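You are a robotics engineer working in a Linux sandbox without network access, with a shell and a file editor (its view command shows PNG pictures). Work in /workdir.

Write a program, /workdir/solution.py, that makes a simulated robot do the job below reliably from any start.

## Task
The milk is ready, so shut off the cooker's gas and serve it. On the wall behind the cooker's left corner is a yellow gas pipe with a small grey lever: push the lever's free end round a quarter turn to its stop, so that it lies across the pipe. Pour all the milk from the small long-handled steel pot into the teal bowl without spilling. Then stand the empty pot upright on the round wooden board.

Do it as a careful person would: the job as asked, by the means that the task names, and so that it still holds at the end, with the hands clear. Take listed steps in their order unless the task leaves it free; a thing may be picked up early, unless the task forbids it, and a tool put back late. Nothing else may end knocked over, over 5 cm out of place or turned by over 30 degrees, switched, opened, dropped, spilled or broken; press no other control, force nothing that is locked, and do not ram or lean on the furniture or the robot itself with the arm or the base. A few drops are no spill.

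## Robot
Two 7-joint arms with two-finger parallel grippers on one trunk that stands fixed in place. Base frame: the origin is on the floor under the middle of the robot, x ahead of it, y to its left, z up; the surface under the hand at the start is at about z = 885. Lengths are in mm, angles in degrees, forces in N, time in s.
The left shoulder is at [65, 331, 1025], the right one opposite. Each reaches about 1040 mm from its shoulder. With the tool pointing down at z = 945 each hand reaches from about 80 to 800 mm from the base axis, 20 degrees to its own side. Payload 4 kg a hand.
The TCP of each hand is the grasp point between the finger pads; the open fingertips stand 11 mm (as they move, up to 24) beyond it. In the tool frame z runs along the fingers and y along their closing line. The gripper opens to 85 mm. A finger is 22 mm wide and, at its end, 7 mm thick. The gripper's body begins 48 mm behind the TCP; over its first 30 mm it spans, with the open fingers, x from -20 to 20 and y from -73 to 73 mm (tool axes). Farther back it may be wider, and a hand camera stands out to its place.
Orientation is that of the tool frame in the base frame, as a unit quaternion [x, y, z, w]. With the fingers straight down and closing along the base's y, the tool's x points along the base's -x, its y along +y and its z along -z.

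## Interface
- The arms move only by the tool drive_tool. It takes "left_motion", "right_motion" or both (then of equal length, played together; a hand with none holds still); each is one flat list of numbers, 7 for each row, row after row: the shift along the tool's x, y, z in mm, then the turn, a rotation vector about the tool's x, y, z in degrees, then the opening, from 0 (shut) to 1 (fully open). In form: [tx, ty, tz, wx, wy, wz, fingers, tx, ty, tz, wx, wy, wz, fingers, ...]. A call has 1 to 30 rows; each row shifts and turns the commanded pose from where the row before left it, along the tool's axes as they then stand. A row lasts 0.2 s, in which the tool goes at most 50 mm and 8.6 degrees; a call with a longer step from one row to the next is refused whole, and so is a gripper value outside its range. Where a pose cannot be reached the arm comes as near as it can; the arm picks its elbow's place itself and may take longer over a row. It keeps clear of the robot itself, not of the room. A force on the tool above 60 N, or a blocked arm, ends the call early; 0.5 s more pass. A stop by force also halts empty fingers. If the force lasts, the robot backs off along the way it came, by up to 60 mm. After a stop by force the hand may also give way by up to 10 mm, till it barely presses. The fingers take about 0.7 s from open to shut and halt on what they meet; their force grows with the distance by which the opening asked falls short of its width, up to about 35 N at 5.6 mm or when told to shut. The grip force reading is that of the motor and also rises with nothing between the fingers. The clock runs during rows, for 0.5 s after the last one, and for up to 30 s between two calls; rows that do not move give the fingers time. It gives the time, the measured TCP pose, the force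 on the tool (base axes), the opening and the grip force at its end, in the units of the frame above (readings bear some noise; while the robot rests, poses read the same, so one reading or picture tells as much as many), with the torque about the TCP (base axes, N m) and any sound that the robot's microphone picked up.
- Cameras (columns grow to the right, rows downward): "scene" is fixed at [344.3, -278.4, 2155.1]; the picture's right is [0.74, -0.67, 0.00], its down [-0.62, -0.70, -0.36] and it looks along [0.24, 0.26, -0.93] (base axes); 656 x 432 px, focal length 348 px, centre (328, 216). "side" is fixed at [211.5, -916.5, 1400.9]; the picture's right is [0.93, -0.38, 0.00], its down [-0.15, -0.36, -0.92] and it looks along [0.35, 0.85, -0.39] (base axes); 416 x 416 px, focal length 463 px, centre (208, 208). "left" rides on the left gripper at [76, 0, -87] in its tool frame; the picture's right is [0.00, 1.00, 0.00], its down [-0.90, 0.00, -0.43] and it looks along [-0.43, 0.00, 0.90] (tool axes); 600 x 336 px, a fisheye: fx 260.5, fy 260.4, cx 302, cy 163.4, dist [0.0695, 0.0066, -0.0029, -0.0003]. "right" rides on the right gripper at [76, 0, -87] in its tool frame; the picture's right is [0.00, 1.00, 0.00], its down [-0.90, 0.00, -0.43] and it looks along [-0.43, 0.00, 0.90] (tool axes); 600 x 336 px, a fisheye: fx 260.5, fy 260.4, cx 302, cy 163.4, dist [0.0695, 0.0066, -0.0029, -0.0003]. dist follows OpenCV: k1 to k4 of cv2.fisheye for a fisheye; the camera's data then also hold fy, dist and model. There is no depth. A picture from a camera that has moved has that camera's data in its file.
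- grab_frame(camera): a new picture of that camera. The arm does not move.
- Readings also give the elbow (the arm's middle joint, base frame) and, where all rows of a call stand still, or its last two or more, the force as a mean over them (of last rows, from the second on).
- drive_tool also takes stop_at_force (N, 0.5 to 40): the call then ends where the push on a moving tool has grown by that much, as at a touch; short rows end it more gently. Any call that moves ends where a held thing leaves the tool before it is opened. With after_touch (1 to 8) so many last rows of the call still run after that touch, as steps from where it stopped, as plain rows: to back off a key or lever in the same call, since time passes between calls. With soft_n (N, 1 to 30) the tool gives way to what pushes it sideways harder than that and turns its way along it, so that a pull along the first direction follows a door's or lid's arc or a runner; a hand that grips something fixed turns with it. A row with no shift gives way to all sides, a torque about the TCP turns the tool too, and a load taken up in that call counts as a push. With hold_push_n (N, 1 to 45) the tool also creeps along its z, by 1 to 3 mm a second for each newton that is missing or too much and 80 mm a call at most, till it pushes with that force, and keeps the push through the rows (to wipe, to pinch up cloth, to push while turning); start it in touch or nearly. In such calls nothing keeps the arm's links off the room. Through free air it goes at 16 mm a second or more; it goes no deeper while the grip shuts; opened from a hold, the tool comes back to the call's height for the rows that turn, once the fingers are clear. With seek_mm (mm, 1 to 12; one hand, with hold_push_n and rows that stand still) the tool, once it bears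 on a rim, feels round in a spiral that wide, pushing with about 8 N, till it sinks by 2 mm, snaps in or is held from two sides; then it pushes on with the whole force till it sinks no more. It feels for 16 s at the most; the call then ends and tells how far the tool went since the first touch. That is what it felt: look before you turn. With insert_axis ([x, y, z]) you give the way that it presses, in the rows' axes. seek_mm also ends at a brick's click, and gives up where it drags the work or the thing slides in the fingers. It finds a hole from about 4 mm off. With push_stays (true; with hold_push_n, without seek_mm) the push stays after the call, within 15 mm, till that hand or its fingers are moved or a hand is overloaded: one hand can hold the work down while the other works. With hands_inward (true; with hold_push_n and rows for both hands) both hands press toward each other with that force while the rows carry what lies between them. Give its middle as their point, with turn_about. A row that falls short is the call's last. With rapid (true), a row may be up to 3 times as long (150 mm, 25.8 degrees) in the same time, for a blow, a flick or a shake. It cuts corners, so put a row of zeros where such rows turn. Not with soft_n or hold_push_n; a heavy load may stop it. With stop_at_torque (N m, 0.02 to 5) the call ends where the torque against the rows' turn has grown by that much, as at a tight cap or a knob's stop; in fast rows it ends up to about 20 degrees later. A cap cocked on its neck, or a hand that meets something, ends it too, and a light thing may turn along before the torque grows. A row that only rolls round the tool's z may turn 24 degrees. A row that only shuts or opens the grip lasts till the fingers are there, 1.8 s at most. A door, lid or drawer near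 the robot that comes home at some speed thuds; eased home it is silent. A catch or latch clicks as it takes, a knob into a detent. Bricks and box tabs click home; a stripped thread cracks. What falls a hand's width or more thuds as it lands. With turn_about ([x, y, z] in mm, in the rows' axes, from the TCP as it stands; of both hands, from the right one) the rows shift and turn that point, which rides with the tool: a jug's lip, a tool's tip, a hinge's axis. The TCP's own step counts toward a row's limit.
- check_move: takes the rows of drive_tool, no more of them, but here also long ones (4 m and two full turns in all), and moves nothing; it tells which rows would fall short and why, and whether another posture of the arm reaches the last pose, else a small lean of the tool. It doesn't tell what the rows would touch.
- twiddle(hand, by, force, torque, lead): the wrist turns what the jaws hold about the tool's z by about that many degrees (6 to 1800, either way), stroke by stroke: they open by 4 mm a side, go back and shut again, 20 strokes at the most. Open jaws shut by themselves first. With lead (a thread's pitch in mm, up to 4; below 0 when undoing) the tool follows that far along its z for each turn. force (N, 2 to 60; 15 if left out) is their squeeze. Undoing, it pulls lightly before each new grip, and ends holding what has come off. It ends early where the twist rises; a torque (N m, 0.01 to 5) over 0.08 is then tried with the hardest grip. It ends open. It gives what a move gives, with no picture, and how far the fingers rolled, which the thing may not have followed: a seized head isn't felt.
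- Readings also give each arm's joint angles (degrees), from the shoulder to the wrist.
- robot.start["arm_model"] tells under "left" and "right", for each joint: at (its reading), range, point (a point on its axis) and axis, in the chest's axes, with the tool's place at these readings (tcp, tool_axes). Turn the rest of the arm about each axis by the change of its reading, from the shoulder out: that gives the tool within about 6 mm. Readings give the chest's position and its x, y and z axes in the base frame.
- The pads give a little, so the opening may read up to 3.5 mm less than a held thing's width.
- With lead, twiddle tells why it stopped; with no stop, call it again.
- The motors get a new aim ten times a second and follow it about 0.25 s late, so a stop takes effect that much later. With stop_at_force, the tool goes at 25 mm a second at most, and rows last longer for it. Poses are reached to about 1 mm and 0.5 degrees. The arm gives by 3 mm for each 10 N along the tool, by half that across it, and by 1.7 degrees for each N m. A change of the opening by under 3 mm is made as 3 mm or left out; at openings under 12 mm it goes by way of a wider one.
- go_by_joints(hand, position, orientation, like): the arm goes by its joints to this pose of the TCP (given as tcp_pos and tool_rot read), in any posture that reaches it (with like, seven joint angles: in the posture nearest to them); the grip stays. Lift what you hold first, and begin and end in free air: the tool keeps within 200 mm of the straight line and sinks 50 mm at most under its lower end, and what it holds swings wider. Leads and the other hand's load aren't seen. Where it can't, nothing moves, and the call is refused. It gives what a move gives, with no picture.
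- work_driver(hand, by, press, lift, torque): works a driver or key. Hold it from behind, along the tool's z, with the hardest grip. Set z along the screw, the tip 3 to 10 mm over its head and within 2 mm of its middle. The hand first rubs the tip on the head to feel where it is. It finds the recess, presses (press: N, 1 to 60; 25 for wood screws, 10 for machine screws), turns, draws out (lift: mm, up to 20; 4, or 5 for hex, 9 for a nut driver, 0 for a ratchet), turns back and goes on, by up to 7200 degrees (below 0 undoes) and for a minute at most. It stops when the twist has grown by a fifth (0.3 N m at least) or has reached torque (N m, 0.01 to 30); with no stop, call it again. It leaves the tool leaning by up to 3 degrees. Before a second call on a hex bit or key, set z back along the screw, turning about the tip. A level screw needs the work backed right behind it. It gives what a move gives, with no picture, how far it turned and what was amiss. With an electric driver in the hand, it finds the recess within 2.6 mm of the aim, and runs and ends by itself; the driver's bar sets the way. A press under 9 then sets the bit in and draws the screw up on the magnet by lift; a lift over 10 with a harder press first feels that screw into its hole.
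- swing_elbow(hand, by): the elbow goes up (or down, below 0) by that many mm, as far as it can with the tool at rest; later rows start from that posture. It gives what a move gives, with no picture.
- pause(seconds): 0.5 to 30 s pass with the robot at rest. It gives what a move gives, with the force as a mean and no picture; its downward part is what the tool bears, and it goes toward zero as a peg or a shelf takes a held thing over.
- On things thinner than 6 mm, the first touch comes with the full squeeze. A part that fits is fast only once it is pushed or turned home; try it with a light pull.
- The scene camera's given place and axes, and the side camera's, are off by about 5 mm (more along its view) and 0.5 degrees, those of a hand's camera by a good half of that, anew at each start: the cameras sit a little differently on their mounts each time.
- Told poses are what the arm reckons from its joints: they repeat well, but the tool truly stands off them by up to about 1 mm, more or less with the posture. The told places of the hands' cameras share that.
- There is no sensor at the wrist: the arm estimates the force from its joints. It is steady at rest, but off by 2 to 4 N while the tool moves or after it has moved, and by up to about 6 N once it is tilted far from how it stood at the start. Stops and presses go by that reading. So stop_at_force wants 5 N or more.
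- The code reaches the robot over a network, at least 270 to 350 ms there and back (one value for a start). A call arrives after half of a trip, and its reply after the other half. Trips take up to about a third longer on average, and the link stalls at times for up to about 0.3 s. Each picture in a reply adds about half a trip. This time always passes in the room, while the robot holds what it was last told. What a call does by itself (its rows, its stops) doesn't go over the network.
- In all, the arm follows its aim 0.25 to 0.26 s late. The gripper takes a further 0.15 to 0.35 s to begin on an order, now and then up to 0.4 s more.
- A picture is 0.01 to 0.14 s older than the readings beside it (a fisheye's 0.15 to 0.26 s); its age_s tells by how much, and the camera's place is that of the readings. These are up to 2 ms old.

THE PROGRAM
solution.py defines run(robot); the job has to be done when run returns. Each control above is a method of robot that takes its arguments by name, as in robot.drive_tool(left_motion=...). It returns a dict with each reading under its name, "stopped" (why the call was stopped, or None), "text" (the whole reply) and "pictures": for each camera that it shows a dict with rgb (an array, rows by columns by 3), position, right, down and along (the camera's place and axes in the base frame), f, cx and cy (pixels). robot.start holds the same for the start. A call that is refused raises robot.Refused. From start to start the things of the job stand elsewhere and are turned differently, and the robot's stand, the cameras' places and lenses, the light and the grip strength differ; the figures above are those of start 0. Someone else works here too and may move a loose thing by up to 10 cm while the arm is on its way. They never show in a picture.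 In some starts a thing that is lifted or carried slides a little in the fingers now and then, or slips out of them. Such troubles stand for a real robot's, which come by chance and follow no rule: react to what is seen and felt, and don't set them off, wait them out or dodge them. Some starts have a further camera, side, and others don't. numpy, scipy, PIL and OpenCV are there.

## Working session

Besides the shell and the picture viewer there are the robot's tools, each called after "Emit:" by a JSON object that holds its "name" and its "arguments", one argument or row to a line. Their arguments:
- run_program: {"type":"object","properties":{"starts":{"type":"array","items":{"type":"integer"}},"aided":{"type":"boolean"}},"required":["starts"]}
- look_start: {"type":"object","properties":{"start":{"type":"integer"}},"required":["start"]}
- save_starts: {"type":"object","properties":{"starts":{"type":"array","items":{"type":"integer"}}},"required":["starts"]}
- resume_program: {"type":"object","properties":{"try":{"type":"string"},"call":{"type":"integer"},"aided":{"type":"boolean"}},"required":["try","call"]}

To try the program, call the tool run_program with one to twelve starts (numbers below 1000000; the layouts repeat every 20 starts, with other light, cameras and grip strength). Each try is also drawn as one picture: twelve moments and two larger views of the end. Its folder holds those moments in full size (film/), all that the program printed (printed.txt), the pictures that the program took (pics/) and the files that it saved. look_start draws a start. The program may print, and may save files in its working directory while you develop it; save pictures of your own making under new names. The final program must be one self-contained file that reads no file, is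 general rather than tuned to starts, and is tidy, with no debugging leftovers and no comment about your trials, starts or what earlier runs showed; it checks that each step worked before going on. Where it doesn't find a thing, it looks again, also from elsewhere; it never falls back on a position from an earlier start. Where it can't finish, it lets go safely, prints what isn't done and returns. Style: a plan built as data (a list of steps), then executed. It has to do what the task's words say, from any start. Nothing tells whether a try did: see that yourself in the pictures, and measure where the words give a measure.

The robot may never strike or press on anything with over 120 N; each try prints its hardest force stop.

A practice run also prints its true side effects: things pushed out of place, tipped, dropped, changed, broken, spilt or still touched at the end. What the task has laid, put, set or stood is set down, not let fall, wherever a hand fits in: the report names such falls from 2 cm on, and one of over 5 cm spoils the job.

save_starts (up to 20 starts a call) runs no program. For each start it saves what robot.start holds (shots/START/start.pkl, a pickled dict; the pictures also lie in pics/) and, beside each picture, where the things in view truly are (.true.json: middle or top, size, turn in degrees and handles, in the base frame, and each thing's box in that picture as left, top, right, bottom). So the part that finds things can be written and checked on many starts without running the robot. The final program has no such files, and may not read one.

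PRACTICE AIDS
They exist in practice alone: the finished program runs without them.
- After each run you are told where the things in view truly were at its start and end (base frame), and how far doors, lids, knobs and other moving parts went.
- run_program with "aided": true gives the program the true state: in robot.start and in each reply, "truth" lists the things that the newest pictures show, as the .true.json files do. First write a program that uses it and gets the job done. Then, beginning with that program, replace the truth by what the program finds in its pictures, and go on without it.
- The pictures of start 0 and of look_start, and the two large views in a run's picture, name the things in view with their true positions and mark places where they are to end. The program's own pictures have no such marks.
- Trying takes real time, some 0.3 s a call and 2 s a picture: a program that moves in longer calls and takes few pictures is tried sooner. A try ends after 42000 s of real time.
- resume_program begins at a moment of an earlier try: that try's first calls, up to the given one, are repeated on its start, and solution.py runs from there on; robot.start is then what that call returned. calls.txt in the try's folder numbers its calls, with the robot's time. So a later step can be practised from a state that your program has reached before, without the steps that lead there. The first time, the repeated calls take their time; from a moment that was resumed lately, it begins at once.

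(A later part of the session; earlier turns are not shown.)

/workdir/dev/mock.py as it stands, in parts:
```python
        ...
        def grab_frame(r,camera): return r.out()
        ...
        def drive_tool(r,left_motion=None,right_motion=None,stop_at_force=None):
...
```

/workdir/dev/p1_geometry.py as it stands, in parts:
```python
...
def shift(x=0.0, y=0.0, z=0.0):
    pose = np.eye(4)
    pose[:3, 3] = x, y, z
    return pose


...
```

Emit:
{"name": "run_program", "arguments": {
  "starts": [22,27,23,37],
  "aided": true
}}

```text
start 22: the program ran to its end; ended at 161 s after 82 calls; force stops 0; side effects: none; picture: runs/018_start22/film.png
truly, at the start (base frame, mm): cooker gas valve middle [878.0, 460.0, 1035.0], turned to 90.0 degrees (shut 0.0, open 90.0); small pot middle [735.0, -90.0, 948.0], turned 0.0 degrees; bowl middle [476.0, -501.0, 922.0], turned 35.0 degrees; round serving board middle [701.0, -376.0, 898.0], turned -90.0 degrees; french door lever middle [270.0, 526.0, 930.0], turned to -0.0 degrees (shut 0.0, open 40.0); kettle lid middle [507.0, 193.0, 1022.0], turned 80.0 degrees; ignition button middle [346.0, -80.0, 815.0], slid to -0.0 (shut 0.0, open 4.0); front right burner knob middle [340.0, -150.0, 815.0], turned to 0.0 degrees (shut 0.0, open 160.0); stove kettle middle [505.0, 180.0, 1002.0], turned 80.0 degrees; right french door middle [544.0, 555.0, 972.0], turned to 96.0 degrees (shut 0.0, open 100.0); back right burner knob middle [340.0, 15.0, 815.0], turned to 0.0 degrees (shut 0.0, open 160.0); back left burner knob middle [340.0, 110.0, 815.0], turned to 0.0 degrees (shut 0.0, open 160.0)
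truly, at the end (base frame, mm): cooker gas valve middle [878.0, 445.0, 1020.0], turned to -0.0 degrees (shut 0.0, open 90.0); small pot middle [703.0, -376.0, 939.0], turned 3.0 degrees; bowl middle [476.0, -501.0, 922.0], turned 35.0 degrees; round serving board middle [701.0, -376.0, 898.0], turned -90.0 degrees; oil bottle middle [828.0, -440.0, 1005.0], turned -90.0 degrees; vinegar bottle middle [828.0, -510.0, 1000.0], turned -80.0 degrees; right french door middle [544.0, 555.0, 972.0], turned to 96.0 degrees (shut 0.0, open 100.0); fig jam jar middle [848.0, -595.0, 947.0], turned -90.0 degrees; kettle lid middle [507.0, 193.0, 1022.0], turned 80.0 degrees; stove kettle middle [505.0, 180.0, 1002.0], turned 80.0 degrees; pudding box middle [723.0, -675.0, 945.0], turned -80.0 degrees; small basket middle [698.0, -685.0, 933.0], turned -90.0 degrees; hand cream tube middle [673.0, -695.0, 965.0], turned -90.0 degrees; front right burner knob middle [340.0, -150.0, 815.0], turned to 0.0 degrees (shut 0.0, open 160.0)
truly, parts that move: cooker gas valve turns from 0 (shut) to 90 (open) degrees: 90 at the start, -0 to 90 on the way, -0 at the end; french door lever turns from 0 (shut) to 40 (open) degrees: -0 at the start, -0 to -0 on the way, -0 at the end; ignition button slides from 0 (shut) to 4 (open) mm: -0 at the start, -0 to -0 on the way, -0 at the end; front right burner knob turns from 0 (shut) to 160 (open) degrees: 0 at the start, 0 to 0 on the way, 0 at the end; right french door turns from 0 (shut) to 100 (open) degrees: 96 at the start, 96 to 96 on the way, 96 at the end; back right burner knob turns from 0 (shut) to 160 (open) degrees: 0 at the start, 0 to 0 on the way, 0 at the end; back left burner knob turns from 0 (shut) to 160 (open) degrees: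 0 at the start, 0 to 0 on the way, 0 at the end; front left burner knob turns from 0 (shut) to 160 (open) degrees: 0 at the start, 0 to 0 on the way, 0 at the end
done: find the cooker
done: shut the gas valve
done: pour the milk into the bowl
done: stand the pot on the board

start 27: the program ran to its end; ended at 160 s after 78 calls; force stops 0; side effects: none; picture: runs/018_start27/film.png
truly, at the start (base frame, mm): cooker gas valve middle [778.0, 510.0, 1035.0], turned to 90.0 degrees (shut 0.0, open 90.0); small pot middle [635.0, -40.0, 948.0], turned 0.0 degrees; bowl middle [341.0, -376.0, 922.0], turned 81.0 degrees; round serving board middle [608.0, -387.0, 898.0], turned 89.0 degrees; kettle lid middle [407.0, 243.0, 1022.0], turned 80.0 degrees; stove kettle middle [405.0, 230.0, 1002.0], turned 80.0 degrees; front left burner knob middle [240.0, 230.0, 815.0], turned to 0.0 degrees (shut 0.0, open 160.0); back left burner knob middle [240.0, 160.0, 815.0], turned to 0.0 degrees (shut 0.0, open 160.0); front right burner knob middle [240.0, -100.0, 815.0], turned to 0.0 degrees (shut 0.0, open 160.0); oven knob middle [240.0, 315.0, 815.0], turned to 0.0 degrees (shut 0.0, open 210.0); ignition button middle [246.0, -30.0, 815.0], slid to -0.0 (shut 0.0, open 4.0); back right burner knob middle [240.0, 65.0, 815.0], turned to 0.0 degrees (shut 0.0, open 160.0)
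truly, at the end (base frame, mm): cooker gas valve middle [778.0, 495.0, 1020.0], turned to -0.0 degrees (shut 0.0, open 90.0); small pot middle [609.0, -388.0, 939.0], turned 17.0 degrees; bowl middle [341.0, -376.0, 922.0], turned 81.0 degrees; round serving board middle [608.0, -387.0, 898.0], turned 89.0 degrees; oil bottle middle [741.0, -390.0, 1005.0], turned -90.0 degrees; vinegar bottle middle [741.0, -460.0, 1000.0], turned -80.0 degrees; right french door middle [444.0, 605.0, 972.0], turned to 96.0 degrees (shut 0.0, open 100.0); fig jam jar middle [761.0, -545.0, 947.0], turned -90.0 degrees; pudding box middle [636.0, -625.0, 945.0], turned -80.0 degrees; small basket middle [611.0, -635.0, 933.0], turned -90.0 degrees; hand cream tube middle [586.0, -645.0, 965.0], turned -90.0 degrees; kettle lid middle [407.0, 243.0, 1022.0], turned 80.0 degrees; stove kettle middle [405.0, 230.0, 1002.0], turned 80.0 degrees; detergent pump middle [394.0, -672.0, 1220.0], slid to -0.0 (shut 0.0, open 12.0); water heater gas valve middle [778.0, -670.0, 1105.0], turned to 90.0 degrees (shut 0.0, open 90.0)
truly, parts that move: cooker gas valve turns from 0 (shut) to 90 (open) degrees: 90 at the start, -0 to 90 on the way, -0 at the end; front left burner knob turns from 0 (shut) to 160 (open) degrees: 0 at the start, 0 to 0 on the way, 0 at the end; back left burner knob turns from 0 (shut) to 160 (open) degrees: 0 at the start, 0 to 0 on the way, 0 at the end; front right burner knob turns from 0 (shut) to 160 (open) degrees: 0 at the start, 0 to 0 on the way, 0 at the end; oven knob turns from 0 (shut) to 210 (open) degrees: 0 at the start, 0 to 0 on the way, 0 at the end; ignition button slides from 0 (shut) to 4 (open) mm: -0 at the start, -0 to -0 on the way, -0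 at the end; back right burner knob turns from 0 (shut) to 160 (open) degrees: 0 at the start, 0 to 0 on the way, 0 at the end; right french door turns from 0 (shut) to 100 (open) degrees: 96 at the start, 96 to 96 on the way, 96 at the end
done: find the cooker
done: shut the gas valve
done: pour the milk into the bowl
done: stand the pot on the board

start 23: the program ran to its end; ended at 172 s after 91 calls; force stops 0; side effects: none; picture: runs/018_start23/film.png
truly, at the start (base frame, mm): cooker gas valve middle [878.0, 460.0, 1035.0], turned to 90.0 degrees (shut 0.0, open 90.0); small pot middle [735.0, -90.0, 948.0], turned 0.0 degrees; bowl middle [377.0, -330.0, 922.0], turned -90.0 degrees; round serving board middle [558.0, -427.0, 898.0], turned 88.0 degrees; french door lever middle [271.0, 516.0, 930.0], turned to -0.0 degrees (shut 0.0, open 40.0); front right burner knob middle [340.0, -150.0, 815.0], turned to 0.0 degrees (shut 0.0, open 160.0); ignition button middle [346.0, -80.0, 815.0], slid to -0.0 (shut 0.0, open 4.0); kettle lid middle [507.0, 193.0, 1022.0], turned 80.0 degrees; back right burner knob middle [340.0, 15.0, 815.0], turned to 0.0 degrees (shut 0.0, open 160.0); right french door middle [544.0, 549.0, 972.0], turned to 96.9 degrees (shut 0.0, open 100.0); stove kettle middle [505.0, 180.0, 1002.0], turned 80.0 degrees
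truly, at the end (base frame, mm): cooker gas valve middle [878.0, 445.0, 1020.0], turned to -0.0 degrees (shut 0.0, open 90.0); small pot middle [560.0, -426.0, 939.0], turned 0.0 degrees; bowl middle [377.0, -330.0, 922.0], turned -90.0 degrees; round serving board middle [558.0, -427.0, 898.0], turned 88.0 degrees; oil bottle middle [707.0, -440.0, 1005.0], turned -90.0 degrees; vinegar bottle middle [707.0, -510.0, 1000.0], turned -80.0 degrees; right french door middle [544.0, 549.0, 972.0], turned to 96.9 degrees (shut 0.0, open 100.0); pot curtain middle [365.0, -478.0, 802.0], slid to 0.0 (shut 0.0, open 43.0); fig jam jar middle [727.0, -595.0, 947.0], turned -90.0 degrees; pudding box middle [602.0, -675.0, 945.0], turned -80.0 degrees; small basket middle [577.0, -685.0, 933.0], turned -90.0 degrees; hand cream tube middle [552.0, -695.0, 965.0], turned -90.0 degrees; front right burner knob middle [340.0, -150.0, 815.0], turned to 0.0 degrees (shut 0.0, open 160.0); kettle lid middle [507.0, 193.0, 1022.0], turned 80.0 degrees; stove kettle middle [505.0, 180.0, 1002.0], turned 80.0 degrees; ignition button middle [346.0, -80.0, 815.0], slid to -0.0 (shut 0.0, open 4.0)
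truly, parts that move: cooker gas valve turns from 0 (shut) to 90 (open) degrees: 90 at the start, -0 to 90 on the way, -0 at the end; french door lever turns from 0 (shut) to 40 (open) degrees: -0 at the start, -0 to -0 on the way, -0 at the end; front right burner knob turns from 0 (shut) to 160 (open) degrees: 0 at the start, 0 to 0 on the way, 0 at the end; ignition button slides from 0 (shut) to 4 (open) mm: -0 at the start, -0 to -0 on the way, -0 at the end; back right burner knob turns from 0 (shut) to 160 (open) degrees: 0 at the start, 0 to 0 on the way, 0 at the end; right french door turns from 0 (shut) to 100 (open) degrees: 96.9 at the start, 96.9 to 96.9 on the way, 96.9 at the end; back left burner knob turns from 0 (shut) to 160 (open) degrees: 0 at the start, 0 to 0 on the way, 0 at the end; pot curtain slides from 0 (shut) to 43 (open) mm: 0 at the start, 0 to 0 on the way, 0 at the end
done: find the cooker
done: shut the gas valve
done: pour the milk into the bowl
done: stand the pot on the board

start 37: the program ran to its end; ended at 208 s after 97 calls; force stops 0; side effects: none; picture: runs/018_start37/film.png
truly, at the start (base frame, mm): cooker gas valve middle [878.0, 560.0, 1035.0], turned to 90.0 degrees (shut 0.0, open 90.0); small pot middle [735.0, 10.0, 948.0], turned 0.0 degrees; bowl middle [461.0, -414.0, 922.0], turned 100.0 degrees; round serving board middle [696.0, -214.0, 898.0], turned 106.0 degrees; french door lever middle [270.0, 626.0, 930.0], turned to -0.0 degrees (shut 0.0, open 40.0); front right burner knob middle [340.0, -50.0, 815.0], turned to 0.0 degrees (shut 0.0, open 160.0); ignition button middle [347.0, 20.0, 815.0], slid to -0.0 (shut 0.0, open 4.0); right french door middle [544.0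, 655.0, 972.0], turned to 96.0 degrees (shut 0.0, open 100.0); back right burner knob middle [340.0, 115.0, 815.0], turned to 0.0 degrees (shut 0.0, open 160.0)
truly, at the end (base frame, mm): cooker gas valve middle [878.0, 545.0, 1024.0], turned to 16.1 degrees (shut 0.0, open 90.0); small pot middle [735.0, 10.0, 948.0], turned 0.0 degrees; bowl middle [461.0, -414.0, 922.0], turned 100.0 degrees; round serving board middle [696.0, -214.0, 898.0], turned 106.0 degrees; right french door middle [544.0, 655.0, 972.0], turned to 96.0 degrees (shut 0.0, open 100.0); kettle lid middle [507.0, 293.0, 1022.0], turned 80.0 degrees; stove kettle middle [505.0, 280.0, 1002.0], turned 80.0 degrees; front right burner knob middle [340.0, -50.0, 815.0], turned to 0.0 degrees (shut 0.0, open 160.0); ignition button middle [347.0, 20.0, 815.0], slid to -0.0 (shut 0.0, open 4.0); back right burner knob middle [340.0, 115.0, 815.0], turned to 0.0 degrees (shut 0.0, open 160.0)
truly, parts that move: cooker gas valve turns from 0 (shut) to 90 (open) degrees: 90 at the start, 16.1 to 90 on the way, 16.1 at the end; french door lever turns from 0 (shut) to 40 (open) degrees: -0 at the start, -0 to -0 on the way, -0 at the end; front right burner knob turns from 0 (shut) to 160 (open) degrees: 0 at the start, 0 to 0 on the way, 0 at the end; ignition button slides from 0 (shut) to 4 (open) mm: -0 at the start, -0 to -0 on the way, -0 at the end; right french door turns from 0 (shut) to 100 (open) degrees: 96 at the start, 96 to 96 on the way, 96 at the end; back right burner knob turns from 0 (shut) to 160 (open) degrees: 0 at the start, 0 to 0 on the way, 0 at the end
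done: find the cooker
  trouble: the lever stands at 70 of 90 degrees
  trouble: the lever stands at 72 of 90 degrees
  trouble: the lever stands at 72 of 90 degrees
  trouble: the lever stands at 72 of 90 degrees
  trouble: the lever stands at 72 of 90 degrees
not done: shut the gas valve; pour the milk into the bowl; stand the pot on the board
```

```bash
cd /workdir/runs/018_start37; cut -c1-260 log.txt | head -75
```

```text
>> find_cooker 
  look scene 0 
  look right 1 
kitchen [616.6 143.7   0. ] -0.3 True 
>> face_valve 
  7 l leg c72/70 p[ 139.  864. 1264.] q[ -99   26  -37   38   18  100 -105] dq3 F[ 2.  -0.4 -2.2] w85.3 
  9 l leg c73/71 p[ 111.  915. 1382.] q[-100   20  -28   34   12   86  -86] dq3 F[ 1.1 -0.2 -2.1] w85.3 
  11 l leg c70/70 p[  79.  915. 1583.] q[-100   12  -19   30    7   66  -67] dq1 F[ 2.2 -0.1 -2.6] w85.3 
  13 l leg c73/73 p[  67.  780. 1819.] q[-100    1  -14   27    7   44  -50] dq6 F[ 2.1 -0.6 -1.3] w85.3 
  14 l leg c60/59 p[  80.  640. 1934.] q[-90  -5  -4  25   4  32 -41] dq1 F[ 1.4 -1.3  0. ] w85.3 
  16 l leg c69/68 p[ 137.  544. 1983.] q[-80  -8  -6  27   0  20 -33] dq1 F[ 0.6 -1.3  0.1] w85.3 
  18 l leg c72/73 p[ 232.  481. 1989.] q[-63  -9 -12  33  -5   8 -24] dq5 F[-0.3 -0.5  0.7] w85.3 
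  20 l leg c70/70 p[ 418.  492. 1901.] q[-44  -4 -17  47  -7  -1 -19] dq9 F[-0.7  1.2  3.3] w85.3 
  22 l leg c70/70 p[ 633.  512. 1713.] q[-26   6 -10  62 -19  -8  -4] dq4 F[0.  0.9 3. ] w85.3 
  24 l leg c73/74 p[ 806.  526. 1311.] q[-15  22  -2  82 -29  -9  15] dq1 F[-0.4 -0.6  2.4] w85.3 
  25 l leg c66/67 p[ 785.  532. 1056.] q[ -7  32   8  93 -39  -8  31] dq3 F[ 0.9 -1.2  1.6] w85.3 
>> read_lever 
  look left 2 
valve [ 893.7  556.1 1021.9] 0.0 TRUE {'centre': [878.0, 560.0, 1035.0], 'pivot': [896.0, 560.0, 1020.0], 'now': 90.0}
>> push_lever 
  28 l drive6 p[ 825.  568. 1115.] q[ -2  35  24  78 -41   9  28] dp[ 0.3  1.2 -0.3] F[ 0.3 -1.3  0.2] w0.0 
  31 l drive12 p[ 862.  581. 1094.] q[ -3  41  24  70 -41  11  27] dp[-0.2  0.1 -0.9] F[0.4 0.4 0.5] w0.0 
  33 l drive3 p[ 860.  577. 1097.] q[ -1  41  26  71 -41  10  25] dp[-1.2  6.   2.3] F[1.  5.2 1.2] w0.0 
  34 l drive3 p[ 860.  577. 1097.] q[  0  41  27  70 -40  11  24] dp[-1.3  9.7  2.3] F[ 2.1 12.2  2.8] w0.0 
  36 l drive3 p[ 860.  577. 1098.] q[ -1  41  27  71 -40  10  24] dp[-1.5 10.5  2.5] F[ 6.4 21.3  3.5] w0.0 
  37 l drive3 p[ 860.  567. 1098.] q[ -1  41  26  71 -40  10  25] dp[-1.4  1.2  3.1] F[ 4.2 22.   6.9] w0.0 
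  38 l drive3 p[ 860.  557. 1097.] q[  2  41  28  72 -40  11  23] dp[-1.2 -0.8  2.6] F[-1.9 19.8  8.5] w0.0 
  40 l drive3 p[ 860.  548. 1094.] q[  2  40  28  73 -40   9  23] dp[-1.4 -0.5  2.4] F[-5.6 20.2 10.2] w0.0 
  41 l drive3 p[ 860.  539. 1091.] q[  3  40  28  74 -40   9  23] dp[-1.1 -0.4  2.4] F[-7.  18.5 12.9] w0.0 
  43 l drive3 p[ 861.  530. 1086.] q[  6  41  30  74 -40   9  21] dp[-0.8 -1.7  2.4] F[-9.9 17.4 15.3] w0.0 
  44 l drive3 p[ 861.  524. 1080.] q[  5  41  28  75 -40   7  22] dp[-0.7 -1.5  2.7] F[-12.4  15.2  17.1] w0.0 
  46 l drive3 p[ 866.  518. 1075.] q[  6  42  28  75 -40   5  21] dp[ 4.1 -1.8  5. ] F[-1.4  0.9  2.3] w0.0 stops so far: 1 stopped in row 3 (left hand): the arm was blocked (hand on something outside); the commanded pose is now the measured one 
  48 l drive3 p[ 865.  518. 1074.] q[  5  41  27  76 -40   4  22] dp[3.3 1.5 9.9] F[ 6.5  3.1 10.3] w0.0 stops so far: 1 
  49 l drive3 p[ 864.  518. 1074.] q[  6  42  29  76 -40   5  21] dp[ 2.7  2.1 10.9] F[14.6  5.2 17.4] w0.0 stops so far: 1 
  50 l drive3 p[ 864.  518. 1074.] q[  6  42  28  76 -40   4  21] dp[ 2.5  1.9 10.6] F[19.1  6.2 24.5] w0.0 stops so far: 1 
  52 l drive3 p[ 863.  515. 1068.] q[  6  42  26  77 -39   3  21] dp[ 2.1 -1.2  5.3] F[1.3 1.1 1.5] w0.0 stops so far: 2 stopped in row 3 (left hand): the arm was blocked (hand on something outside); the commanded pose is now the measured one 
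  54 l drive3 p[ 863.  515. 1068.] q[  6  42  27  77 -40   4  21] dp[ 1.9  0.9 10.3] F[ 3.1  0.8 10.7] w0.0 stops so far: 2 
  55 l drive3 p[ 863.  515. 1068.] q[  6  42  27  77 -40   3  20] dp[ 1.8  0.9 10.2] F[ 8.6  2.5 17.8] w0.0 stops so far: 2 
  56 l drive3 p[ 863.  514. 1068.] q[  6  42  27  77 -40   3  20] dp[ 1.7  0.8 10.1] F[12.5  3.9 24.8] w0.0 stops so far: 2 
  58 l drive3 p[ 864.  514. 1066.] q[  6  42  26  77 -39   3  20] dp[2.6 0.3 8.2] F[ 0.9 -1.1  2.6] w0.0 stops so far: 3 stopped in row 3 (left hand): the arm was blocked (hand on something outside); the commanded pose is now the measured one 
  60 l drive3 p[ 864.  514. 1066.] q[  6  42  27  77 -39   3  20] dp[ 2.3  1.  10.1] F[5.8 1.6 8.6] w0.0 stops so far: 3 
  61 l drive3 p[ 864.  514. 1066.] q[  5  42  26  77 -39   3  20] dp[ 2.2  1.  10. ] F[11.3  3.5 16.9] w0.0 stops so far: 3 
  64 l drive23 p[ 864.  514. 1065.] q[  5  42  24  78 -38   0  20] dp[ 2.8  3.3 43.7] F[0.4 0.2 2. ] w0.0 stops so far: 3 stopped in row 12 (left hand): the force on the tool changed by as much as was asked; the commanded pose now lies on the row's line, as fa
  70 l drive22 p[ 865.  513. 1060.] q[  3  42  21  79 -37  -4  20] dp[ 3.4  2.1 38.7] F[-0.6 -0.2  2.3] w0.0 stops so far: 4 stopped in row 22 (left hand): the arm was blocked (hand on something outside); the commanded pose is now the measured one 
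  76 l drive20 p[ 866.  514. 1059.] q[  3  42  21  79 -36  -4  19] dp[ 4.5  2.7 37.8] F[ 0.6 -1.3  1.8] w0.0 stops so far: 5 stopped in row 20 (left hand): the arm was blocked (hand on something outside); the commanded pose is now the measured one 
  77 l drive2 p[ 862.  518. 1073.] q[  7  42  30  75 -38   7  18] dp[ 0.3  0.  -1.5] F[ 0.2 -0.9  0.6] w0.0 stops so far: 5 
  79 l drive6 p[ 783.  532. 1058.] q[ -6  32  11  93 -31  -7  23] dp[-0.6  0.   1.1] F[-0.4 -1.3  1.6] w0.0 stops so far: 5 
  81 l drive3 p[ 783.  532. 1058.] q[ -5  32  11  93 -31  -7  23] dp[ 0.3 -0.2 -0.5] F[-0.3 -1.2  1.5] w84.8 stops so far: 5 
>> check_lever 
  look left 3 
valve [ 894.3  559.3 1020.4] 70.5 TRUE {'centre': [878.0, 545.0, 1025.0], 'pivot': [896.0, 560.0, 1020.0], 'now': 17.7}
TROUBLE the lever stands at 70 of 90 degrees 
>> recover_left 
>> face_valve 
>> read_lever 
  look left 4 
valve [ 894.3  559.3 1020.5] 71.0 TRUE {'centre': [878.0, 545.0, 1025.0], 'pivot': [896.0, 560.0, 1020.0], 'now': 17.7}
>> push_lever 
  85 l drive5 p[ 826.  507. 1092.] q[  9  36  29  83 -37   4  20] dp[ 0.5 -0.   0.2] F[-0.5  0.2 -0.1] w0.0 stops so far: 5 
  88 l drive12 p[ 862.  523. 1070.] q[  5  41  27  76 -38   5  19] dp[0.1 0.9 0.1] F[-0.6 -2.   0.2] w0.0 stops so far: 5 
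  89 l drive3 p[ 861.  519. 1062.] q[  5  42  27  77 -38   4  19] dp[-0.7 -0.1  0. ] F[ 0.3 -1.4 -0.7] w0.0 stops so far: 5 
  91 l drive3 p[ 862.  518. 1060.] q[  5  42  26  77 -38   2  19] dp[0.4 1.9 7.6] F[1.4 1.  6.6] w0.0 stops so far: 5 
  92 l drive3 p[ 862.  518. 1060.] q[  5  42  26  77 -38   3  19] dp[0.5 2.5 9.5] F[ 0.3  2.4 12.2] w0.0 stops so far: 5 
  94 l drive3 p[ 862.  518. 1060.] q[  4  42  25  77 -37   2  20] dp[0.5 2.5 9.3] F[ 2.2  3.4 19.4] w0.0 stops so far: 5 
  96 l drive3 p[ 863.  518. 1060.] q[  5  42  25  78 -37   1  19] dp[1.3 2.6 8.7] F[-0.6 -1.   1.5] w0.0 stops so far: 6 stopped in row 3 (left hand): the arm was blocked (hand on something outside); the commanded pose is now the measured one 
  99 l drive20 p[ 864.  518. 1059.] q[  3  42  22  78 -36  -1  19] dp[ 1.9  4.2 38.6] F[ 0.6 -0.2  1.5] w0.0 stops so far: 6 stopped in row 12 (left hand): the force on the tool changed by as much as was asked; the commanded pose now lies on the row's line, as
  104 l drive20 p[ 865.  519. 1058.] q[  3  42  21  79 -35  -4  19] dp[ 3.4  4.8 37.5] F[-0.8 -1.   2.5] w0.0 stops so far: 7 stopped in row 20 (left hand): the arm was blocked (hand on something outside); the commanded pose is now the measured one 
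  109 l drive19 p[ 866.  519. 1057.] q[  2  42  20  79 -35  -4  18] dp[ 4.3  5.2 37. ] F[ 1.4 -1.2  1.5] w0.0 stops so far: 8 stopped in row 19 (left hand): the arm was blocked (hand on something outside); the commanded pose is now the measured one 
  111 l drive2 p[ 862.  521. 1071.] q[  6  42  28  75 -36   6  17] dp[ 0.1 -0.  -1.5] F[-0.1 -0.5  0.8] w0.0 stops so far: 8 
  113 l drive6 p[ 783.  535. 1056.] q[ -6  32  10  93 -30  -7  21] dp[-0.9 -0.1  0.5] F[ 0.9 -0.6  0.1] w0.0 stops so far: 8 
  115 l drive3 p[ 784.  535. 1056.] q[ -6  32  10  93 -30  -7  21] dp[ 0.3  0.1 -0.2] F[-0.1 -1.1 -0.1] w84.8 stops so far: 8 
>> check_lever 
  look left 5 
valve [ 894.3  559.6 1020.3] 71.5 TRUE {'centre': [878.0, 545.0, 1025.0], 'pivot': [896.0, 560.0, 1020.0], 'now': 17.2}
TROUBLE the lever stands at 72 of 90 degrees 
```

View /workdir/runs/018_start37/film.png

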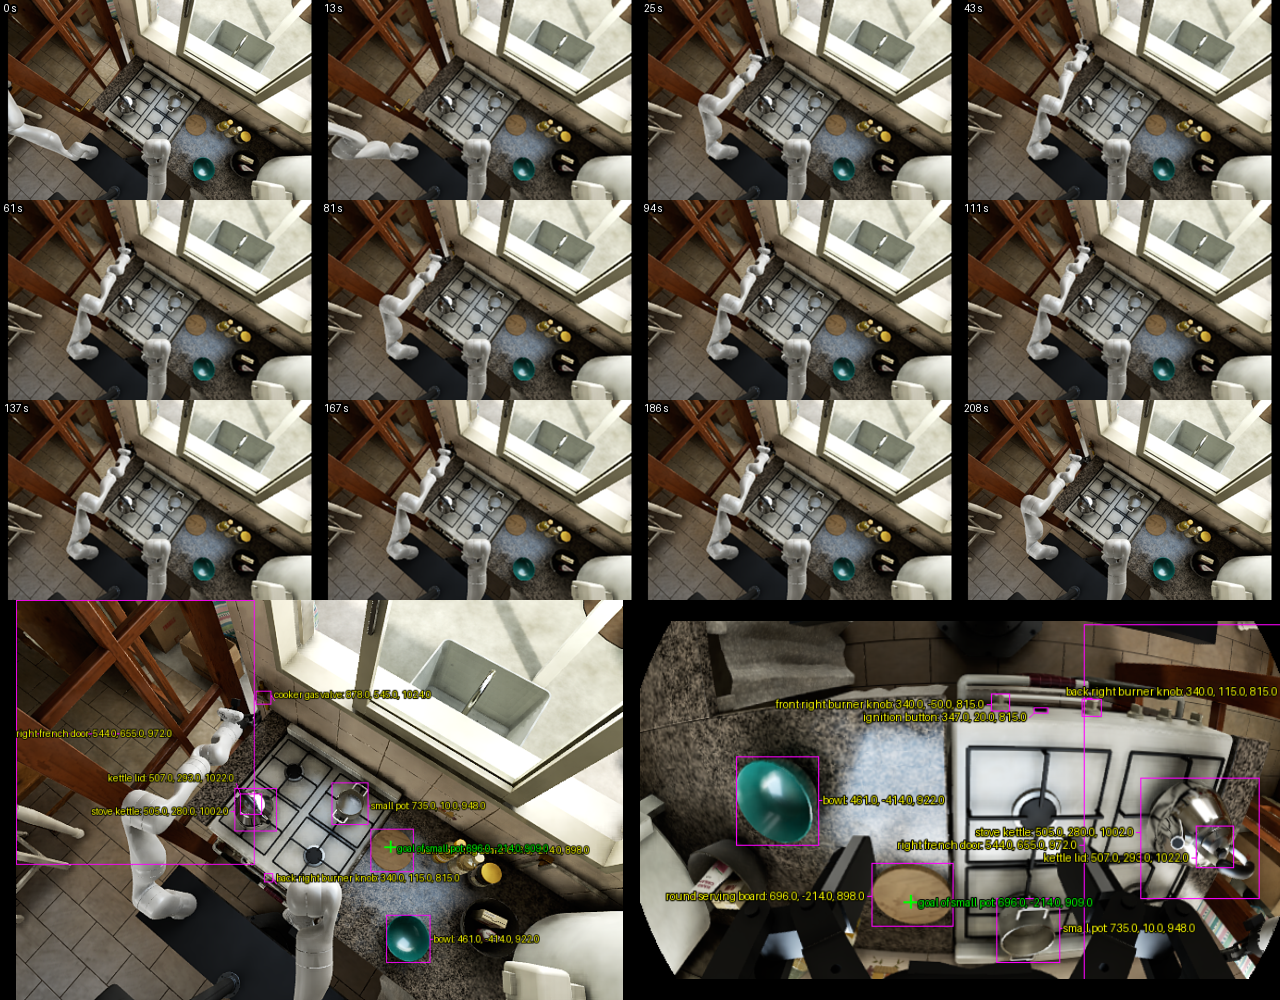

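```bash
cd /workdir; sed -n 1,32p runs/018_start37/calls.txt | cut -c1-150 | tail -16; grep -o "stopped in row.*" runs/018_start37/log.txt | sort | uniq -c | sort -rn | head -4 | cut -c1-400
cat > dev/e7.py <<'E'


import sys
def run(robot):
    np.set_printoptions(suppress=True, precision=1, linewidth=200)
    def tool(r):
        p = shift(*r['left_tcp_pos']); p[:3, :3] = Rotation.from_quat(r['left_tool_rot']).as_matrix(); return p
    def tell(tag, r):
        print(tag, r['time_s'], r['left_tcp_pos'], r['left_contact_force'], np.round(r['left_joint angles']), [l for l in r['text'].split('\n') if l and not l.startswith(('time_s', 'left_', 'right_', 'chest '))])
    r = robot.start; tell('start', r)
    for f in (30, 38, 45):
        a = np.radians(75); axis = tool(r)[:3, :3].T @ np.array([0, -np.cos(a), -np.sin(a)])
        try:
            r = robot.drive_tool(left_motion=[0, 0, 0, 0, 0, 0, 0] * 15, hold_push_n=f, insert_axis=axis.tolist()); tell(f, r)
        except robot.Refused as e:
            print('refused', e); break
        print([t['now'] for t in robot.grab_frame(camera='left')['truth'] if 'cooker gas' in t['name']])
E
cat dev/p1_geometry.py dev/e7.py > solution.py
```

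```text
17 32.7 s drive_tool
18 34.2 s drive_tool
19 35.6 s drive_tool
20 37.0 s drive_tool
21 38.5 s drive_tool
22 39.9 s drive_tool
23 41.3 s drive_tool
24 42.7 s drive_tool
25 44.1 s drive_tool
26 46.1 s drive_tool
27 47.5 s drive_tool
28 48.9 s drive_tool
29 50.3 s drive_tool
30 52.3 s drive_tool
31 53.7 s drive_tool
32 55.1 s drive_tool
      5 stopped in row 3 (left hand): the arm was blocked (hand on something outside); the commanded pose is now the measured one 
      5 stopped in row 19 (left hand): the arm was blocked (hand on something outside); the commanded pose is now the measured one 
      5 stopped in row 12 (left hand): the force on the tool changed by as much as was asked; the commanded pose now lies on the row's line, as far along as the tool got 
      4 stopped in row 20 (left hand): the arm was blocked (hand on something outside); the commanded pose is now the measured one 
```

Emit:
{"name": "resume_program", "arguments": {
  "try": "018_start37",
  "call": 30,
  "aided": true
}}

```text
start 37: the program ran to its end; ended at 67 s after 6 calls; force stops 0; side effects: gas main cock is still touched; picture: runs/019_start37/film.png
truly, at the start (base frame, mm): cooker gas valve middle [878.0, 560.0, 1035.0], turned to 90.0 degrees (shut 0.0, open 90.0); small pot middle [735.0, 10.0, 948.0], turned 0.0 degrees; bowl middle [461.0, -414.0, 922.0], turned 100.0 degrees; round serving board middle [696.0, -214.0, 898.0], turned 106.0 degrees; french door lever middle [270.0, 626.0, 930.0], turned to -0.0 degrees (shut 0.0, open 40.0); front right burner knob middle [340.0, -50.0, 815.0], turned to 0.0 degrees (shut 0.0, open 160.0); ignition button middle [347.0, 20.0, 815.0], slid to -0.0 (shut 0.0, open 4.0); right french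 door middle [544.0, 655.0, 972.0], turned to 96.0 degrees (shut 0.0, open 100.0); back right burner knob middle [340.0, 115.0, 815.0], turned to 0.0 degrees (shut 0.0, open 160.0)
truly, at the end (base frame, mm): cooker gas valve middle [878.0, 545.0, 1020.0], turned to -0.0 degrees (shut 0.0, open 90.0); small pot middle [735.0, 10.0, 948.0], turned 0.0 degrees; bowl middle [461.0, -414.0, 922.0], turned 100.0 degrees; round serving board middle [696.0, -214.0, 898.0], turned 106.0 degrees; right french door middle [544.0, 655.0, 972.0], turned to 96.0 degrees (shut 0.0, open 100.0); front right burner knob middle [340.0, -50.0, 815.0], turned to 0.0 degrees (shut 0.0, open 160.0); ignition button middle [347.0, 20.0, 815.0], slid to -0.0 (shut 0.0, open 4.0); kettle lid middle [507.0, 293.0, 1022.0], turned 80.0 degrees; stove kettle middle [505.0, 280.0, 1002.0], turned 80.0 degrees; back right burner knob middle [340.0, 115.0, 815.0], turned to 0.0 degrees (shut 0.0, open 160.0)
truly, parts that move: cooker gas valve turns from 0 (shut) to 90 (open) degrees: 90 at the start, -0 to 90 on the way, -0 at the end; french door lever turns from 0 (shut) to 40 (open) degrees: -0 at the start, -0 to -0 on the way, -0 at the end; front right burner knob turns from 0 (shut) to 160 (open) degrees: 0 at the start, 0 to 0 on the way, 0 at the end; ignition button slides from 0 (shut) to 4 (open) mm: -0 at the start, -0 to -0 on the way, -0 at the end; right french door turns from 0 (shut) to 100 (open) degrees: 96 at the start, 96 to 96 on the way, 96 at the end; back right burner knob turns from 0 (shut) to 160 (open) degrees: 0 at the start, 0 to 0 on the way, 0 at the end
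start 52.3 [863.6, 514.4, 1068.4] [1.3, 1.1, 1.5] [  6.  42.  26.  77. -39.   3.  21.] ["left joints allow a turn about the tool's z of: [260.0, -230.0]", 'stops so far: 2', 'stopped in row 3 (left hand): the arm was blocked (hand on something outside); the commanded pose is now the measured one']
30 56.6 [864.0, 512.7, 1064.5] [-0.5, -0.4, 2.1] [  4.  41.  21.  80. -38.  -4.  21.] ["left joints allow a turn about the tool's z of: [360.0, -340.0]", 'stops so far: 3', 'stopped in row 15 (left hand): the arm was blocked (hand on something outside); the commanded pose is now the measured one']
[22.1]
38 61.4 [866.6, 505.5, 1043.6] [-1.0, -1.8, 3.6] [  2.  43.  15.  83. -34. -16.  19.] ["left joints allow a turn about the tool's z of: [360.0, -340.0]", 'stops so far: 4', 'stopped in row 15 (left hand): the arm was blocked (hand on something outside); the commanded pose is now the measured one']
[-0.0]
45 66.2 [869.0, 504.0, 1041.6] [-0.1, -0.1, 3.6] [  1.  45.  13.  86. -32. -26.  16.] ["left joints allow a turn about the tool's z of: [360.0, -340.0]", 'stops so far: 5', 'stopped in row 15 (left hand): the arm was blocked (hand on something outside); the commanded pose is now the measured one']
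[-0.0]
```

```bash
cd /workdir/runs; grep -h -E "^valve" 018_start2*/log.txt | cut -c1-130; sed -n '/>> take_pot/,$p' 018_start27/log.txt | sed 's/stops so far: [0-9]*//' | grep -v "look " | cut -c1-200; grep -h "^held" 018_start22/log.txt | cut -c1-170
```

```text
valve [ 894.9  459.7 1020.5] 0.0 TRUE {'centre': [878.0, 460.0, 1035.0], 'pivot': [896.0, 460.0, 1020.0], 'now': 90.0}
valve [ 895.5  459.2 1020.9] 90.0 TRUE {'centre': [878.0, 445.0, 1020.0], 'pivot': [896.0, 460.0, 1020.0], 'now': -0.0}
valve [ 896.6  458.6 1019.7] 0.0 TRUE {'centre': [878.0, 460.0, 1035.0], 'pivot': [896.0, 460.0, 1020.0], 'now': 90.0}
valve [ 896.1  458.5 1020.4] 90.0 TRUE {'centre': [878.0, 445.0, 1020.0], 'pivot': [896.0, 460.0, 1020.0], 'now': -0.0}
valve [ 796.4  512.2 1020.1] 0.0 TRUE {'centre': [778.0, 510.0, 1035.0], 'pivot': [796.0, 510.0, 1020.0], 'now': 90.0}
valve [ 796.   512.3 1020.5] 89.5 TRUE {'centre': [778.0, 495.0, 1020.0], 'pivot': [796.0, 510.0, 1020.0], 'now': -0.0}
>> take_pot 
bowl [ 339.3 -374.4    0. ] TRUE {'centre': [341.0, -376.0, 922.0], 'tilt': 0, 'yaw': 81.0}
board [ 608.4 -388.4    0. ] TRUE {'centre': [608.0, -387.0, 898.0], 'tilt': 0, 'yaw': 89.0}
pot [632.6 -39.4 915. ] -0.0 0.46 TRUE {'centre': [635.0, -40.0, 948.0], 'tilt': 0, 'yaw': 0.0}
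grasp -65 40.0 2393.0 [  39.   40.  -34.   77.   73.   81. -108.] 
grasp -65 55.0 1474.0 [ 36.  38. -29.  62.  53.  80. -87.] 
grasp 65 40.0 inf [ 50.   9.  29. 120. -27.   2.  22.] 
grasp 65 55.0 1752.0 [44. 14. 26. 98. -9. 34.  4.] 
  69 r leg c78/79 p[ 384.  -94. 1190.] q[ 36  13  -3  66   5 102 123] dq1 F[-1.8  1.  -0.4] w85.3 
  71 r leg c77/77 p[ 406.  -89. 1176.] q[ 36  15  -6  65   9 100 103] dq1 F[-0.8  0.9 -0.5] w85.3 
  73 r leg c74/74 p[ 427.  -83. 1163.] q[37 18 -8 65 14 98 83] dq0 F[-0.8  0.9 -0.2] w85.3 
  75 r leg c72/73 p[ 448.  -76. 1151.] q[ 36  20 -11  65  18  95  63] dq1 F[ 0.  -0.2 -0.2] w85.3 
  77 r leg c72/71 p[ 468.  -67. 1140.] q[ 37  22 -12  64  23  94  44] dq0 F[-0.9 -0.3 -0.7] w85.3 
  79 r leg c73/73 p[ 488.  -56. 1128.] q[ 36  25 -14  64  27  91  24] dq0 F[ 0.2  0.  -0.4] w85.3 
  81 r leg c76/77 p[ 508.  -44. 1117.] q[ 36  27 -18  64  32  89   4] dq0 F[-0.6  0.2 -0.4] w85.3 
  83 r leg c81/83 p[ 527.  -30. 1106.] q[ 36  30 -21  63  37  88 -16] dq1 F[-0.7 -0.5  0. ] w85.3 
  85 r leg c88/83 p[ 544.  -15. 1096.] q[ 37  32 -20  64  40  84 -35] dq2 F[-0.8  0.4  0. ] w85.3 
  87 r leg c93/92 p[ 561.    2. 1084.] q[ 37  34 -23  63  45  82 -55] dq2 F[-1.3  0.2 -0.6] w85.3 
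  90 r leg c80/80 p[ 576.   20. 1074.] q[ 35  37 -29  62  51  82 -75] dq1 F[ 0.7 -0.4  0.7] w85.3 
  91 r leg c68/68 p[ 585.   32. 1067.] q[ 36  38 -28  62  52  79 -86] dq1 F[-0.4 -0.2 -0.1] w85.3 
pot close [633.4 -40.1 915. ] -0.0 0.52 TRUE {'centre': [635.0, -40.0, 948.0], 'tilt': 0, 'yaw': 0.0}
  94 r drive2 p[ 586.   31. 1068.] q[ 36  38 -28  63  52  79 -87] dp[-0.3 -0.1  0.8] F[-0.7 -0.1 -0.3] w38.9 
  96 r drive5 p[ 618.   19. 1017.] q[ 33  42 -26  65  53  72 -88] dp[ 0.2  0.2 -1.2] F[-0.7  1.  -0.1] w38.9 
pot close [636.4 -40.1 915. ] -0.0 0.47 TRUE {'centre': [635.0, -40.0, 948.0], 'tilt': 0, 'yaw': 0.0}
  101 r drive13 p[648.  10. 977.] q[ 31  45 -26  66  56  68 -89] dp[-0.3  0.6  0.2] F[0.5 0.2 0.7] w38.9 
  103 r drive3 p[648.  10. 977.] q[ 31  45 -26  66  56  68 -89] dp[ 0.2 -0.1 -0.1] F[1.1 0.2 1. ] w6.8 
held [634.7 -36.4 948. ] tilt 2.0 slid [-1.8 -0.2 -0.7] TRUE {'centre': [636.0, -37.0, 948.0], 'tilt': 0, 'yaw': 0.0}
  106 r drive8 p[ 648.    9. 1038.] q[ 32  43 -26  60  53  74 -82] dp[ 0.3 -0.1  0.4] F[-0.5  0.6 -5.2] w6.8 
>> carry_to_bowl 
held [ 634.9  -37.2 1006.8] tilt 1.0 slid [-0.3 -0.3  0.1] TRUE {'centre': [637.0, -37.0, 1006.0], 'tilt': 1, 'yaw': 0.0}
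bowl [ 338.2 -376.2    0. ] TRUE {'centre': [341.0, -376.0, 922.0], 'tilt': 0, 'yaw': 81.0}
board [ 603.3 -402.2    0. ] TRUE {'centre': [608.0, -387.0, 898.0], 'tilt': 0, 'yaw': 89.0}
easiest [  inf   inf   inf 1249.   inf   inf   inf   inf   inf   inf   inf   inf] 
  115 r drive27 p[ 405. -284. 1039.] q[  21   10  -18  109   38   76 -119] dp[-0.5  0.3  0.7] F[-0.1  0.6 -4.7] w6.8 
held [ 363.5 -309.2 1009. ] tilt 2.0 slid [1.  0.7 1.3] TRUE {'centre': [364.0, -308.0, 1008.0], 'tilt': 1, 'yaw': -45.0}
bowl [ 341.5 -377.9    0. ] TRUE {'centre': [341.0, -376.0, 922.0], 'tilt': 0, 'yaw': 81.0}
board [ 608.6 -388.5    0. ] TRUE {'centre': [608.0, -387.0, 898.0], 'tilt': 0, 'yaw': 89.0}
>> pour 
  118 r drive4 p[ 407. -284. 1026.] q[  22   10  -18  111   40   73 -123] dp[-0.   0.4 -0.5] F[-0.6  0.1 -3.4] w6.8 
  123 r drive20 p[ 365. -399. 1052.] q[ 57 -64 104 136 -36  43 -12] dp[-0.4 -0.6  0.3] F[ 1.6  1.5 -1.7] w6.8 
held [ 351.2 -347.9 1029.7] tilt 111.0 slid [-0.2 -2.2  0. ] TRUE {'centre': [352.0, -349.0, 1030.0], 'tilt': 112, 'yaw': -12.0}
  128 r drive2 p[ 368. -400. 1059.] q[ 59 -65 104 133 -35  46 -13] dp[-0.1 -0.  -0.5] F[ 0.4  0.7 -3. ] w6.8 
  133 r drive20 p[ 409. -285. 1036.] q[  23    9  -13  109   36   74 -116] dp[0.3 1.4 1.2] F[-0.1  0.1 -2.6] w6.8 
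>> check_bowl 
held [ 367.1 -308.2 1004.5] tilt 2.0 slid [-2.  -2.2  0.3] TRUE {'centre': [368.0, -309.0, 1006.0], 'tilt': 2, 'yaw': -45.0}
bowl [ 341.2 -377.9    0. ] TRUE {'centre': [341.0, -376.0, 922.0], 'tilt': 0, 'yaw': 81.0}
board [ 607.2 -388.4    0. ] TRUE {'centre': [608.0, -387.0, 898.0], 'tilt': 0, 'yaw': 89.0}
>> take_pot 
>> carry_to_board 
held [ 366.6 -308.4 1004.6] tilt 2.0 slid [-1.9 -2.   0.2] TRUE {'centre': [368.0, -309.0, 1006.0], 'tilt': 2, 'yaw': -45.0}
bowl [ 341.5 -377.3    0. ] TRUE {'centre': [341.0, -376.0, 922.0], 'tilt': 0, 'yaw': 81.0}
board [ 607.8 -387.3    0. ] TRUE {'centre': [608.0, -387.0, 898.0], 'tilt': 0, 'yaw': 89.0}
easiest [  inf   inf   inf   inf   inf   inf   inf   inf   inf 2182. 1554. 1327. 1279. 1266. 1290. 1319. 1345. 1363. 1433. 1677. 2031.   inf   inf   inf] 
  142 r drive21 p[ 610. -339. 1036.] q[-10  15 -16 102  20  34 -24] dp[ 0.2 -1.7 -1.6] F[-0.8  1.3 -2.2] w6.8 
held [ 608.5 -387.3 1008.5] tilt 4.0 slid [ 0.1  1.9 -0.2] TRUE {'centre': [608.0, -387.0, 1007.0], 'tilt': 2, 'yaw': 14.0}
bowl [ 336.8 -368.8    0. ] TRUE {'centre': [341.0, -376.0, 922.0], 'tilt': 0, 'yaw': 81.0}
board [ 607.8 -387.8    0. ] TRUE {'centre': [608.0, -387.0, 898.0], 'tilt': 0, 'yaw': 89.0}
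>> set_down 
  146 r drive6 p[ 606. -340.  992.] q[ -9  16 -12 112  24  18 -27] dp[-0.   0.7  0.3] F[-0.5  0.6 -0.6] w6.8 
held [ 607.5 -386.5  963.5] tilt 1.0 slid [-0.   2.3 -1.1] TRUE {'centre': [608.0, -388.0, 962.0], 'tilt': 3, 'yaw': 16.0}
  148 r drive4 p[ 605. -341.  978.] q[ -7  17  -9 114  27  14 -29] dp[-0.4  0.3 -0.5] F[-0.2 -0.2 -1.2] w6.8 
  151 r drive16 p[ 605. -340.  970.] q[ -4  18  -6 115  29  12 -31] dp[-0.5  1.  15.8] F[-0.3  0.5 -0.9] w6.8 stopped in row 9 (right hand): the force on the tool changed by as much as was asked; the 
  153 r drive3 p[ 606. -341.  970.] q[ -4  18  -6 114  29  12 -31] dp[ 0.8 -0.9  0. ] F[-0.2  0.6  0. ] w38.2 
  156 r drive8 p[ 539. -335. 1057.] q[-14   2 -17 115  12  26 -15] dp[-0.4 -0.6 -0.3] F[ 1.  -0.9 -1. ] w38.2 
  158 r drive3 p[ 539. -335. 1057.] q[-14   2 -17 115  12  26 -15] dp[0.  0.  0.1] F[ 0.9 -0.8 -1. ] w85.3 
>> check_pot 
pot close [ 609.9 -388.4  906. ] 17.0 0.65 TRUE {'centre': [609.0, -388.0, 939.0], 'tilt': 0, 'yaw': 17.0}
bowl [ 336.8 -368.4    0. ] TRUE {'centre': [341.0, -376.0, 922.0], 'tilt': 0, 'yaw': 81.0}
board [ 607.3 -385.9    0. ] TRUE {'centre': [608.0, -387.0, 898.0], 'tilt': 0, 'yaw': 89.0}
held [737.1 -89.  946. ] tilt 3.0 slid [-1.6 -2.6 -0. ] TRUE {'centre': [737.0, -88.0, 948.0], 'tilt': 0, 'yaw': 0.0}
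held [ 737.8  -90.  1004.1] tilt 2.0 slid [-0.8 -2.   0.6] TRUE {'centre': [737.0, -88.0, 1006.0], 'tilt': 1, 'yaw': 0.0}
held [ 524.9 -458.9 1008.8] tilt 2.0 slid [ 0.1 -0.2  0.8] TRUE {'centre': [525.0, -457.0, 1009.0], 'tilt': 1, 'yaw': -76.0}
held [ 500.3 -484.8 1027.4] tilt 110.0 slid [-0.1 -2.6  1.1] TRUE {'centre': [499.0, -487.0, 1029.0], 'tilt': 112, 'yaw': -41.0}
held [ 534.3 -462.2 1004.2] tilt 2.0 slid [-1.5 -4.6  1.3] TRUE {'centre': [534.0, -461.0, 1004.0], 'tilt': 4, 'yaw': -74.0}
held [ 534.4 -462.3 1004.2] tilt 2.0 slid [-1.7 -4.5  1.3] TRUE {'centre': [534.0, -461.0, 1004.0], 'tilt': 4, 'yaw': -74.0}
held [ 702.1 -375.8 1006.1] tilt 6.0 slid [-2.3 -9.8 -0.2] TRUE {'centre': [702.0, -377.0, 1006.0], 'tilt': 5, 'yaw': 0.0}
held [ 703.8 -375.4  963.3] tilt 2.0 slid [-1.6 -8.1 -0.2] TRUE {'centre': [703.0, -376.0, 963.0], 'tilt': 1, 'yaw': 0.0}
```

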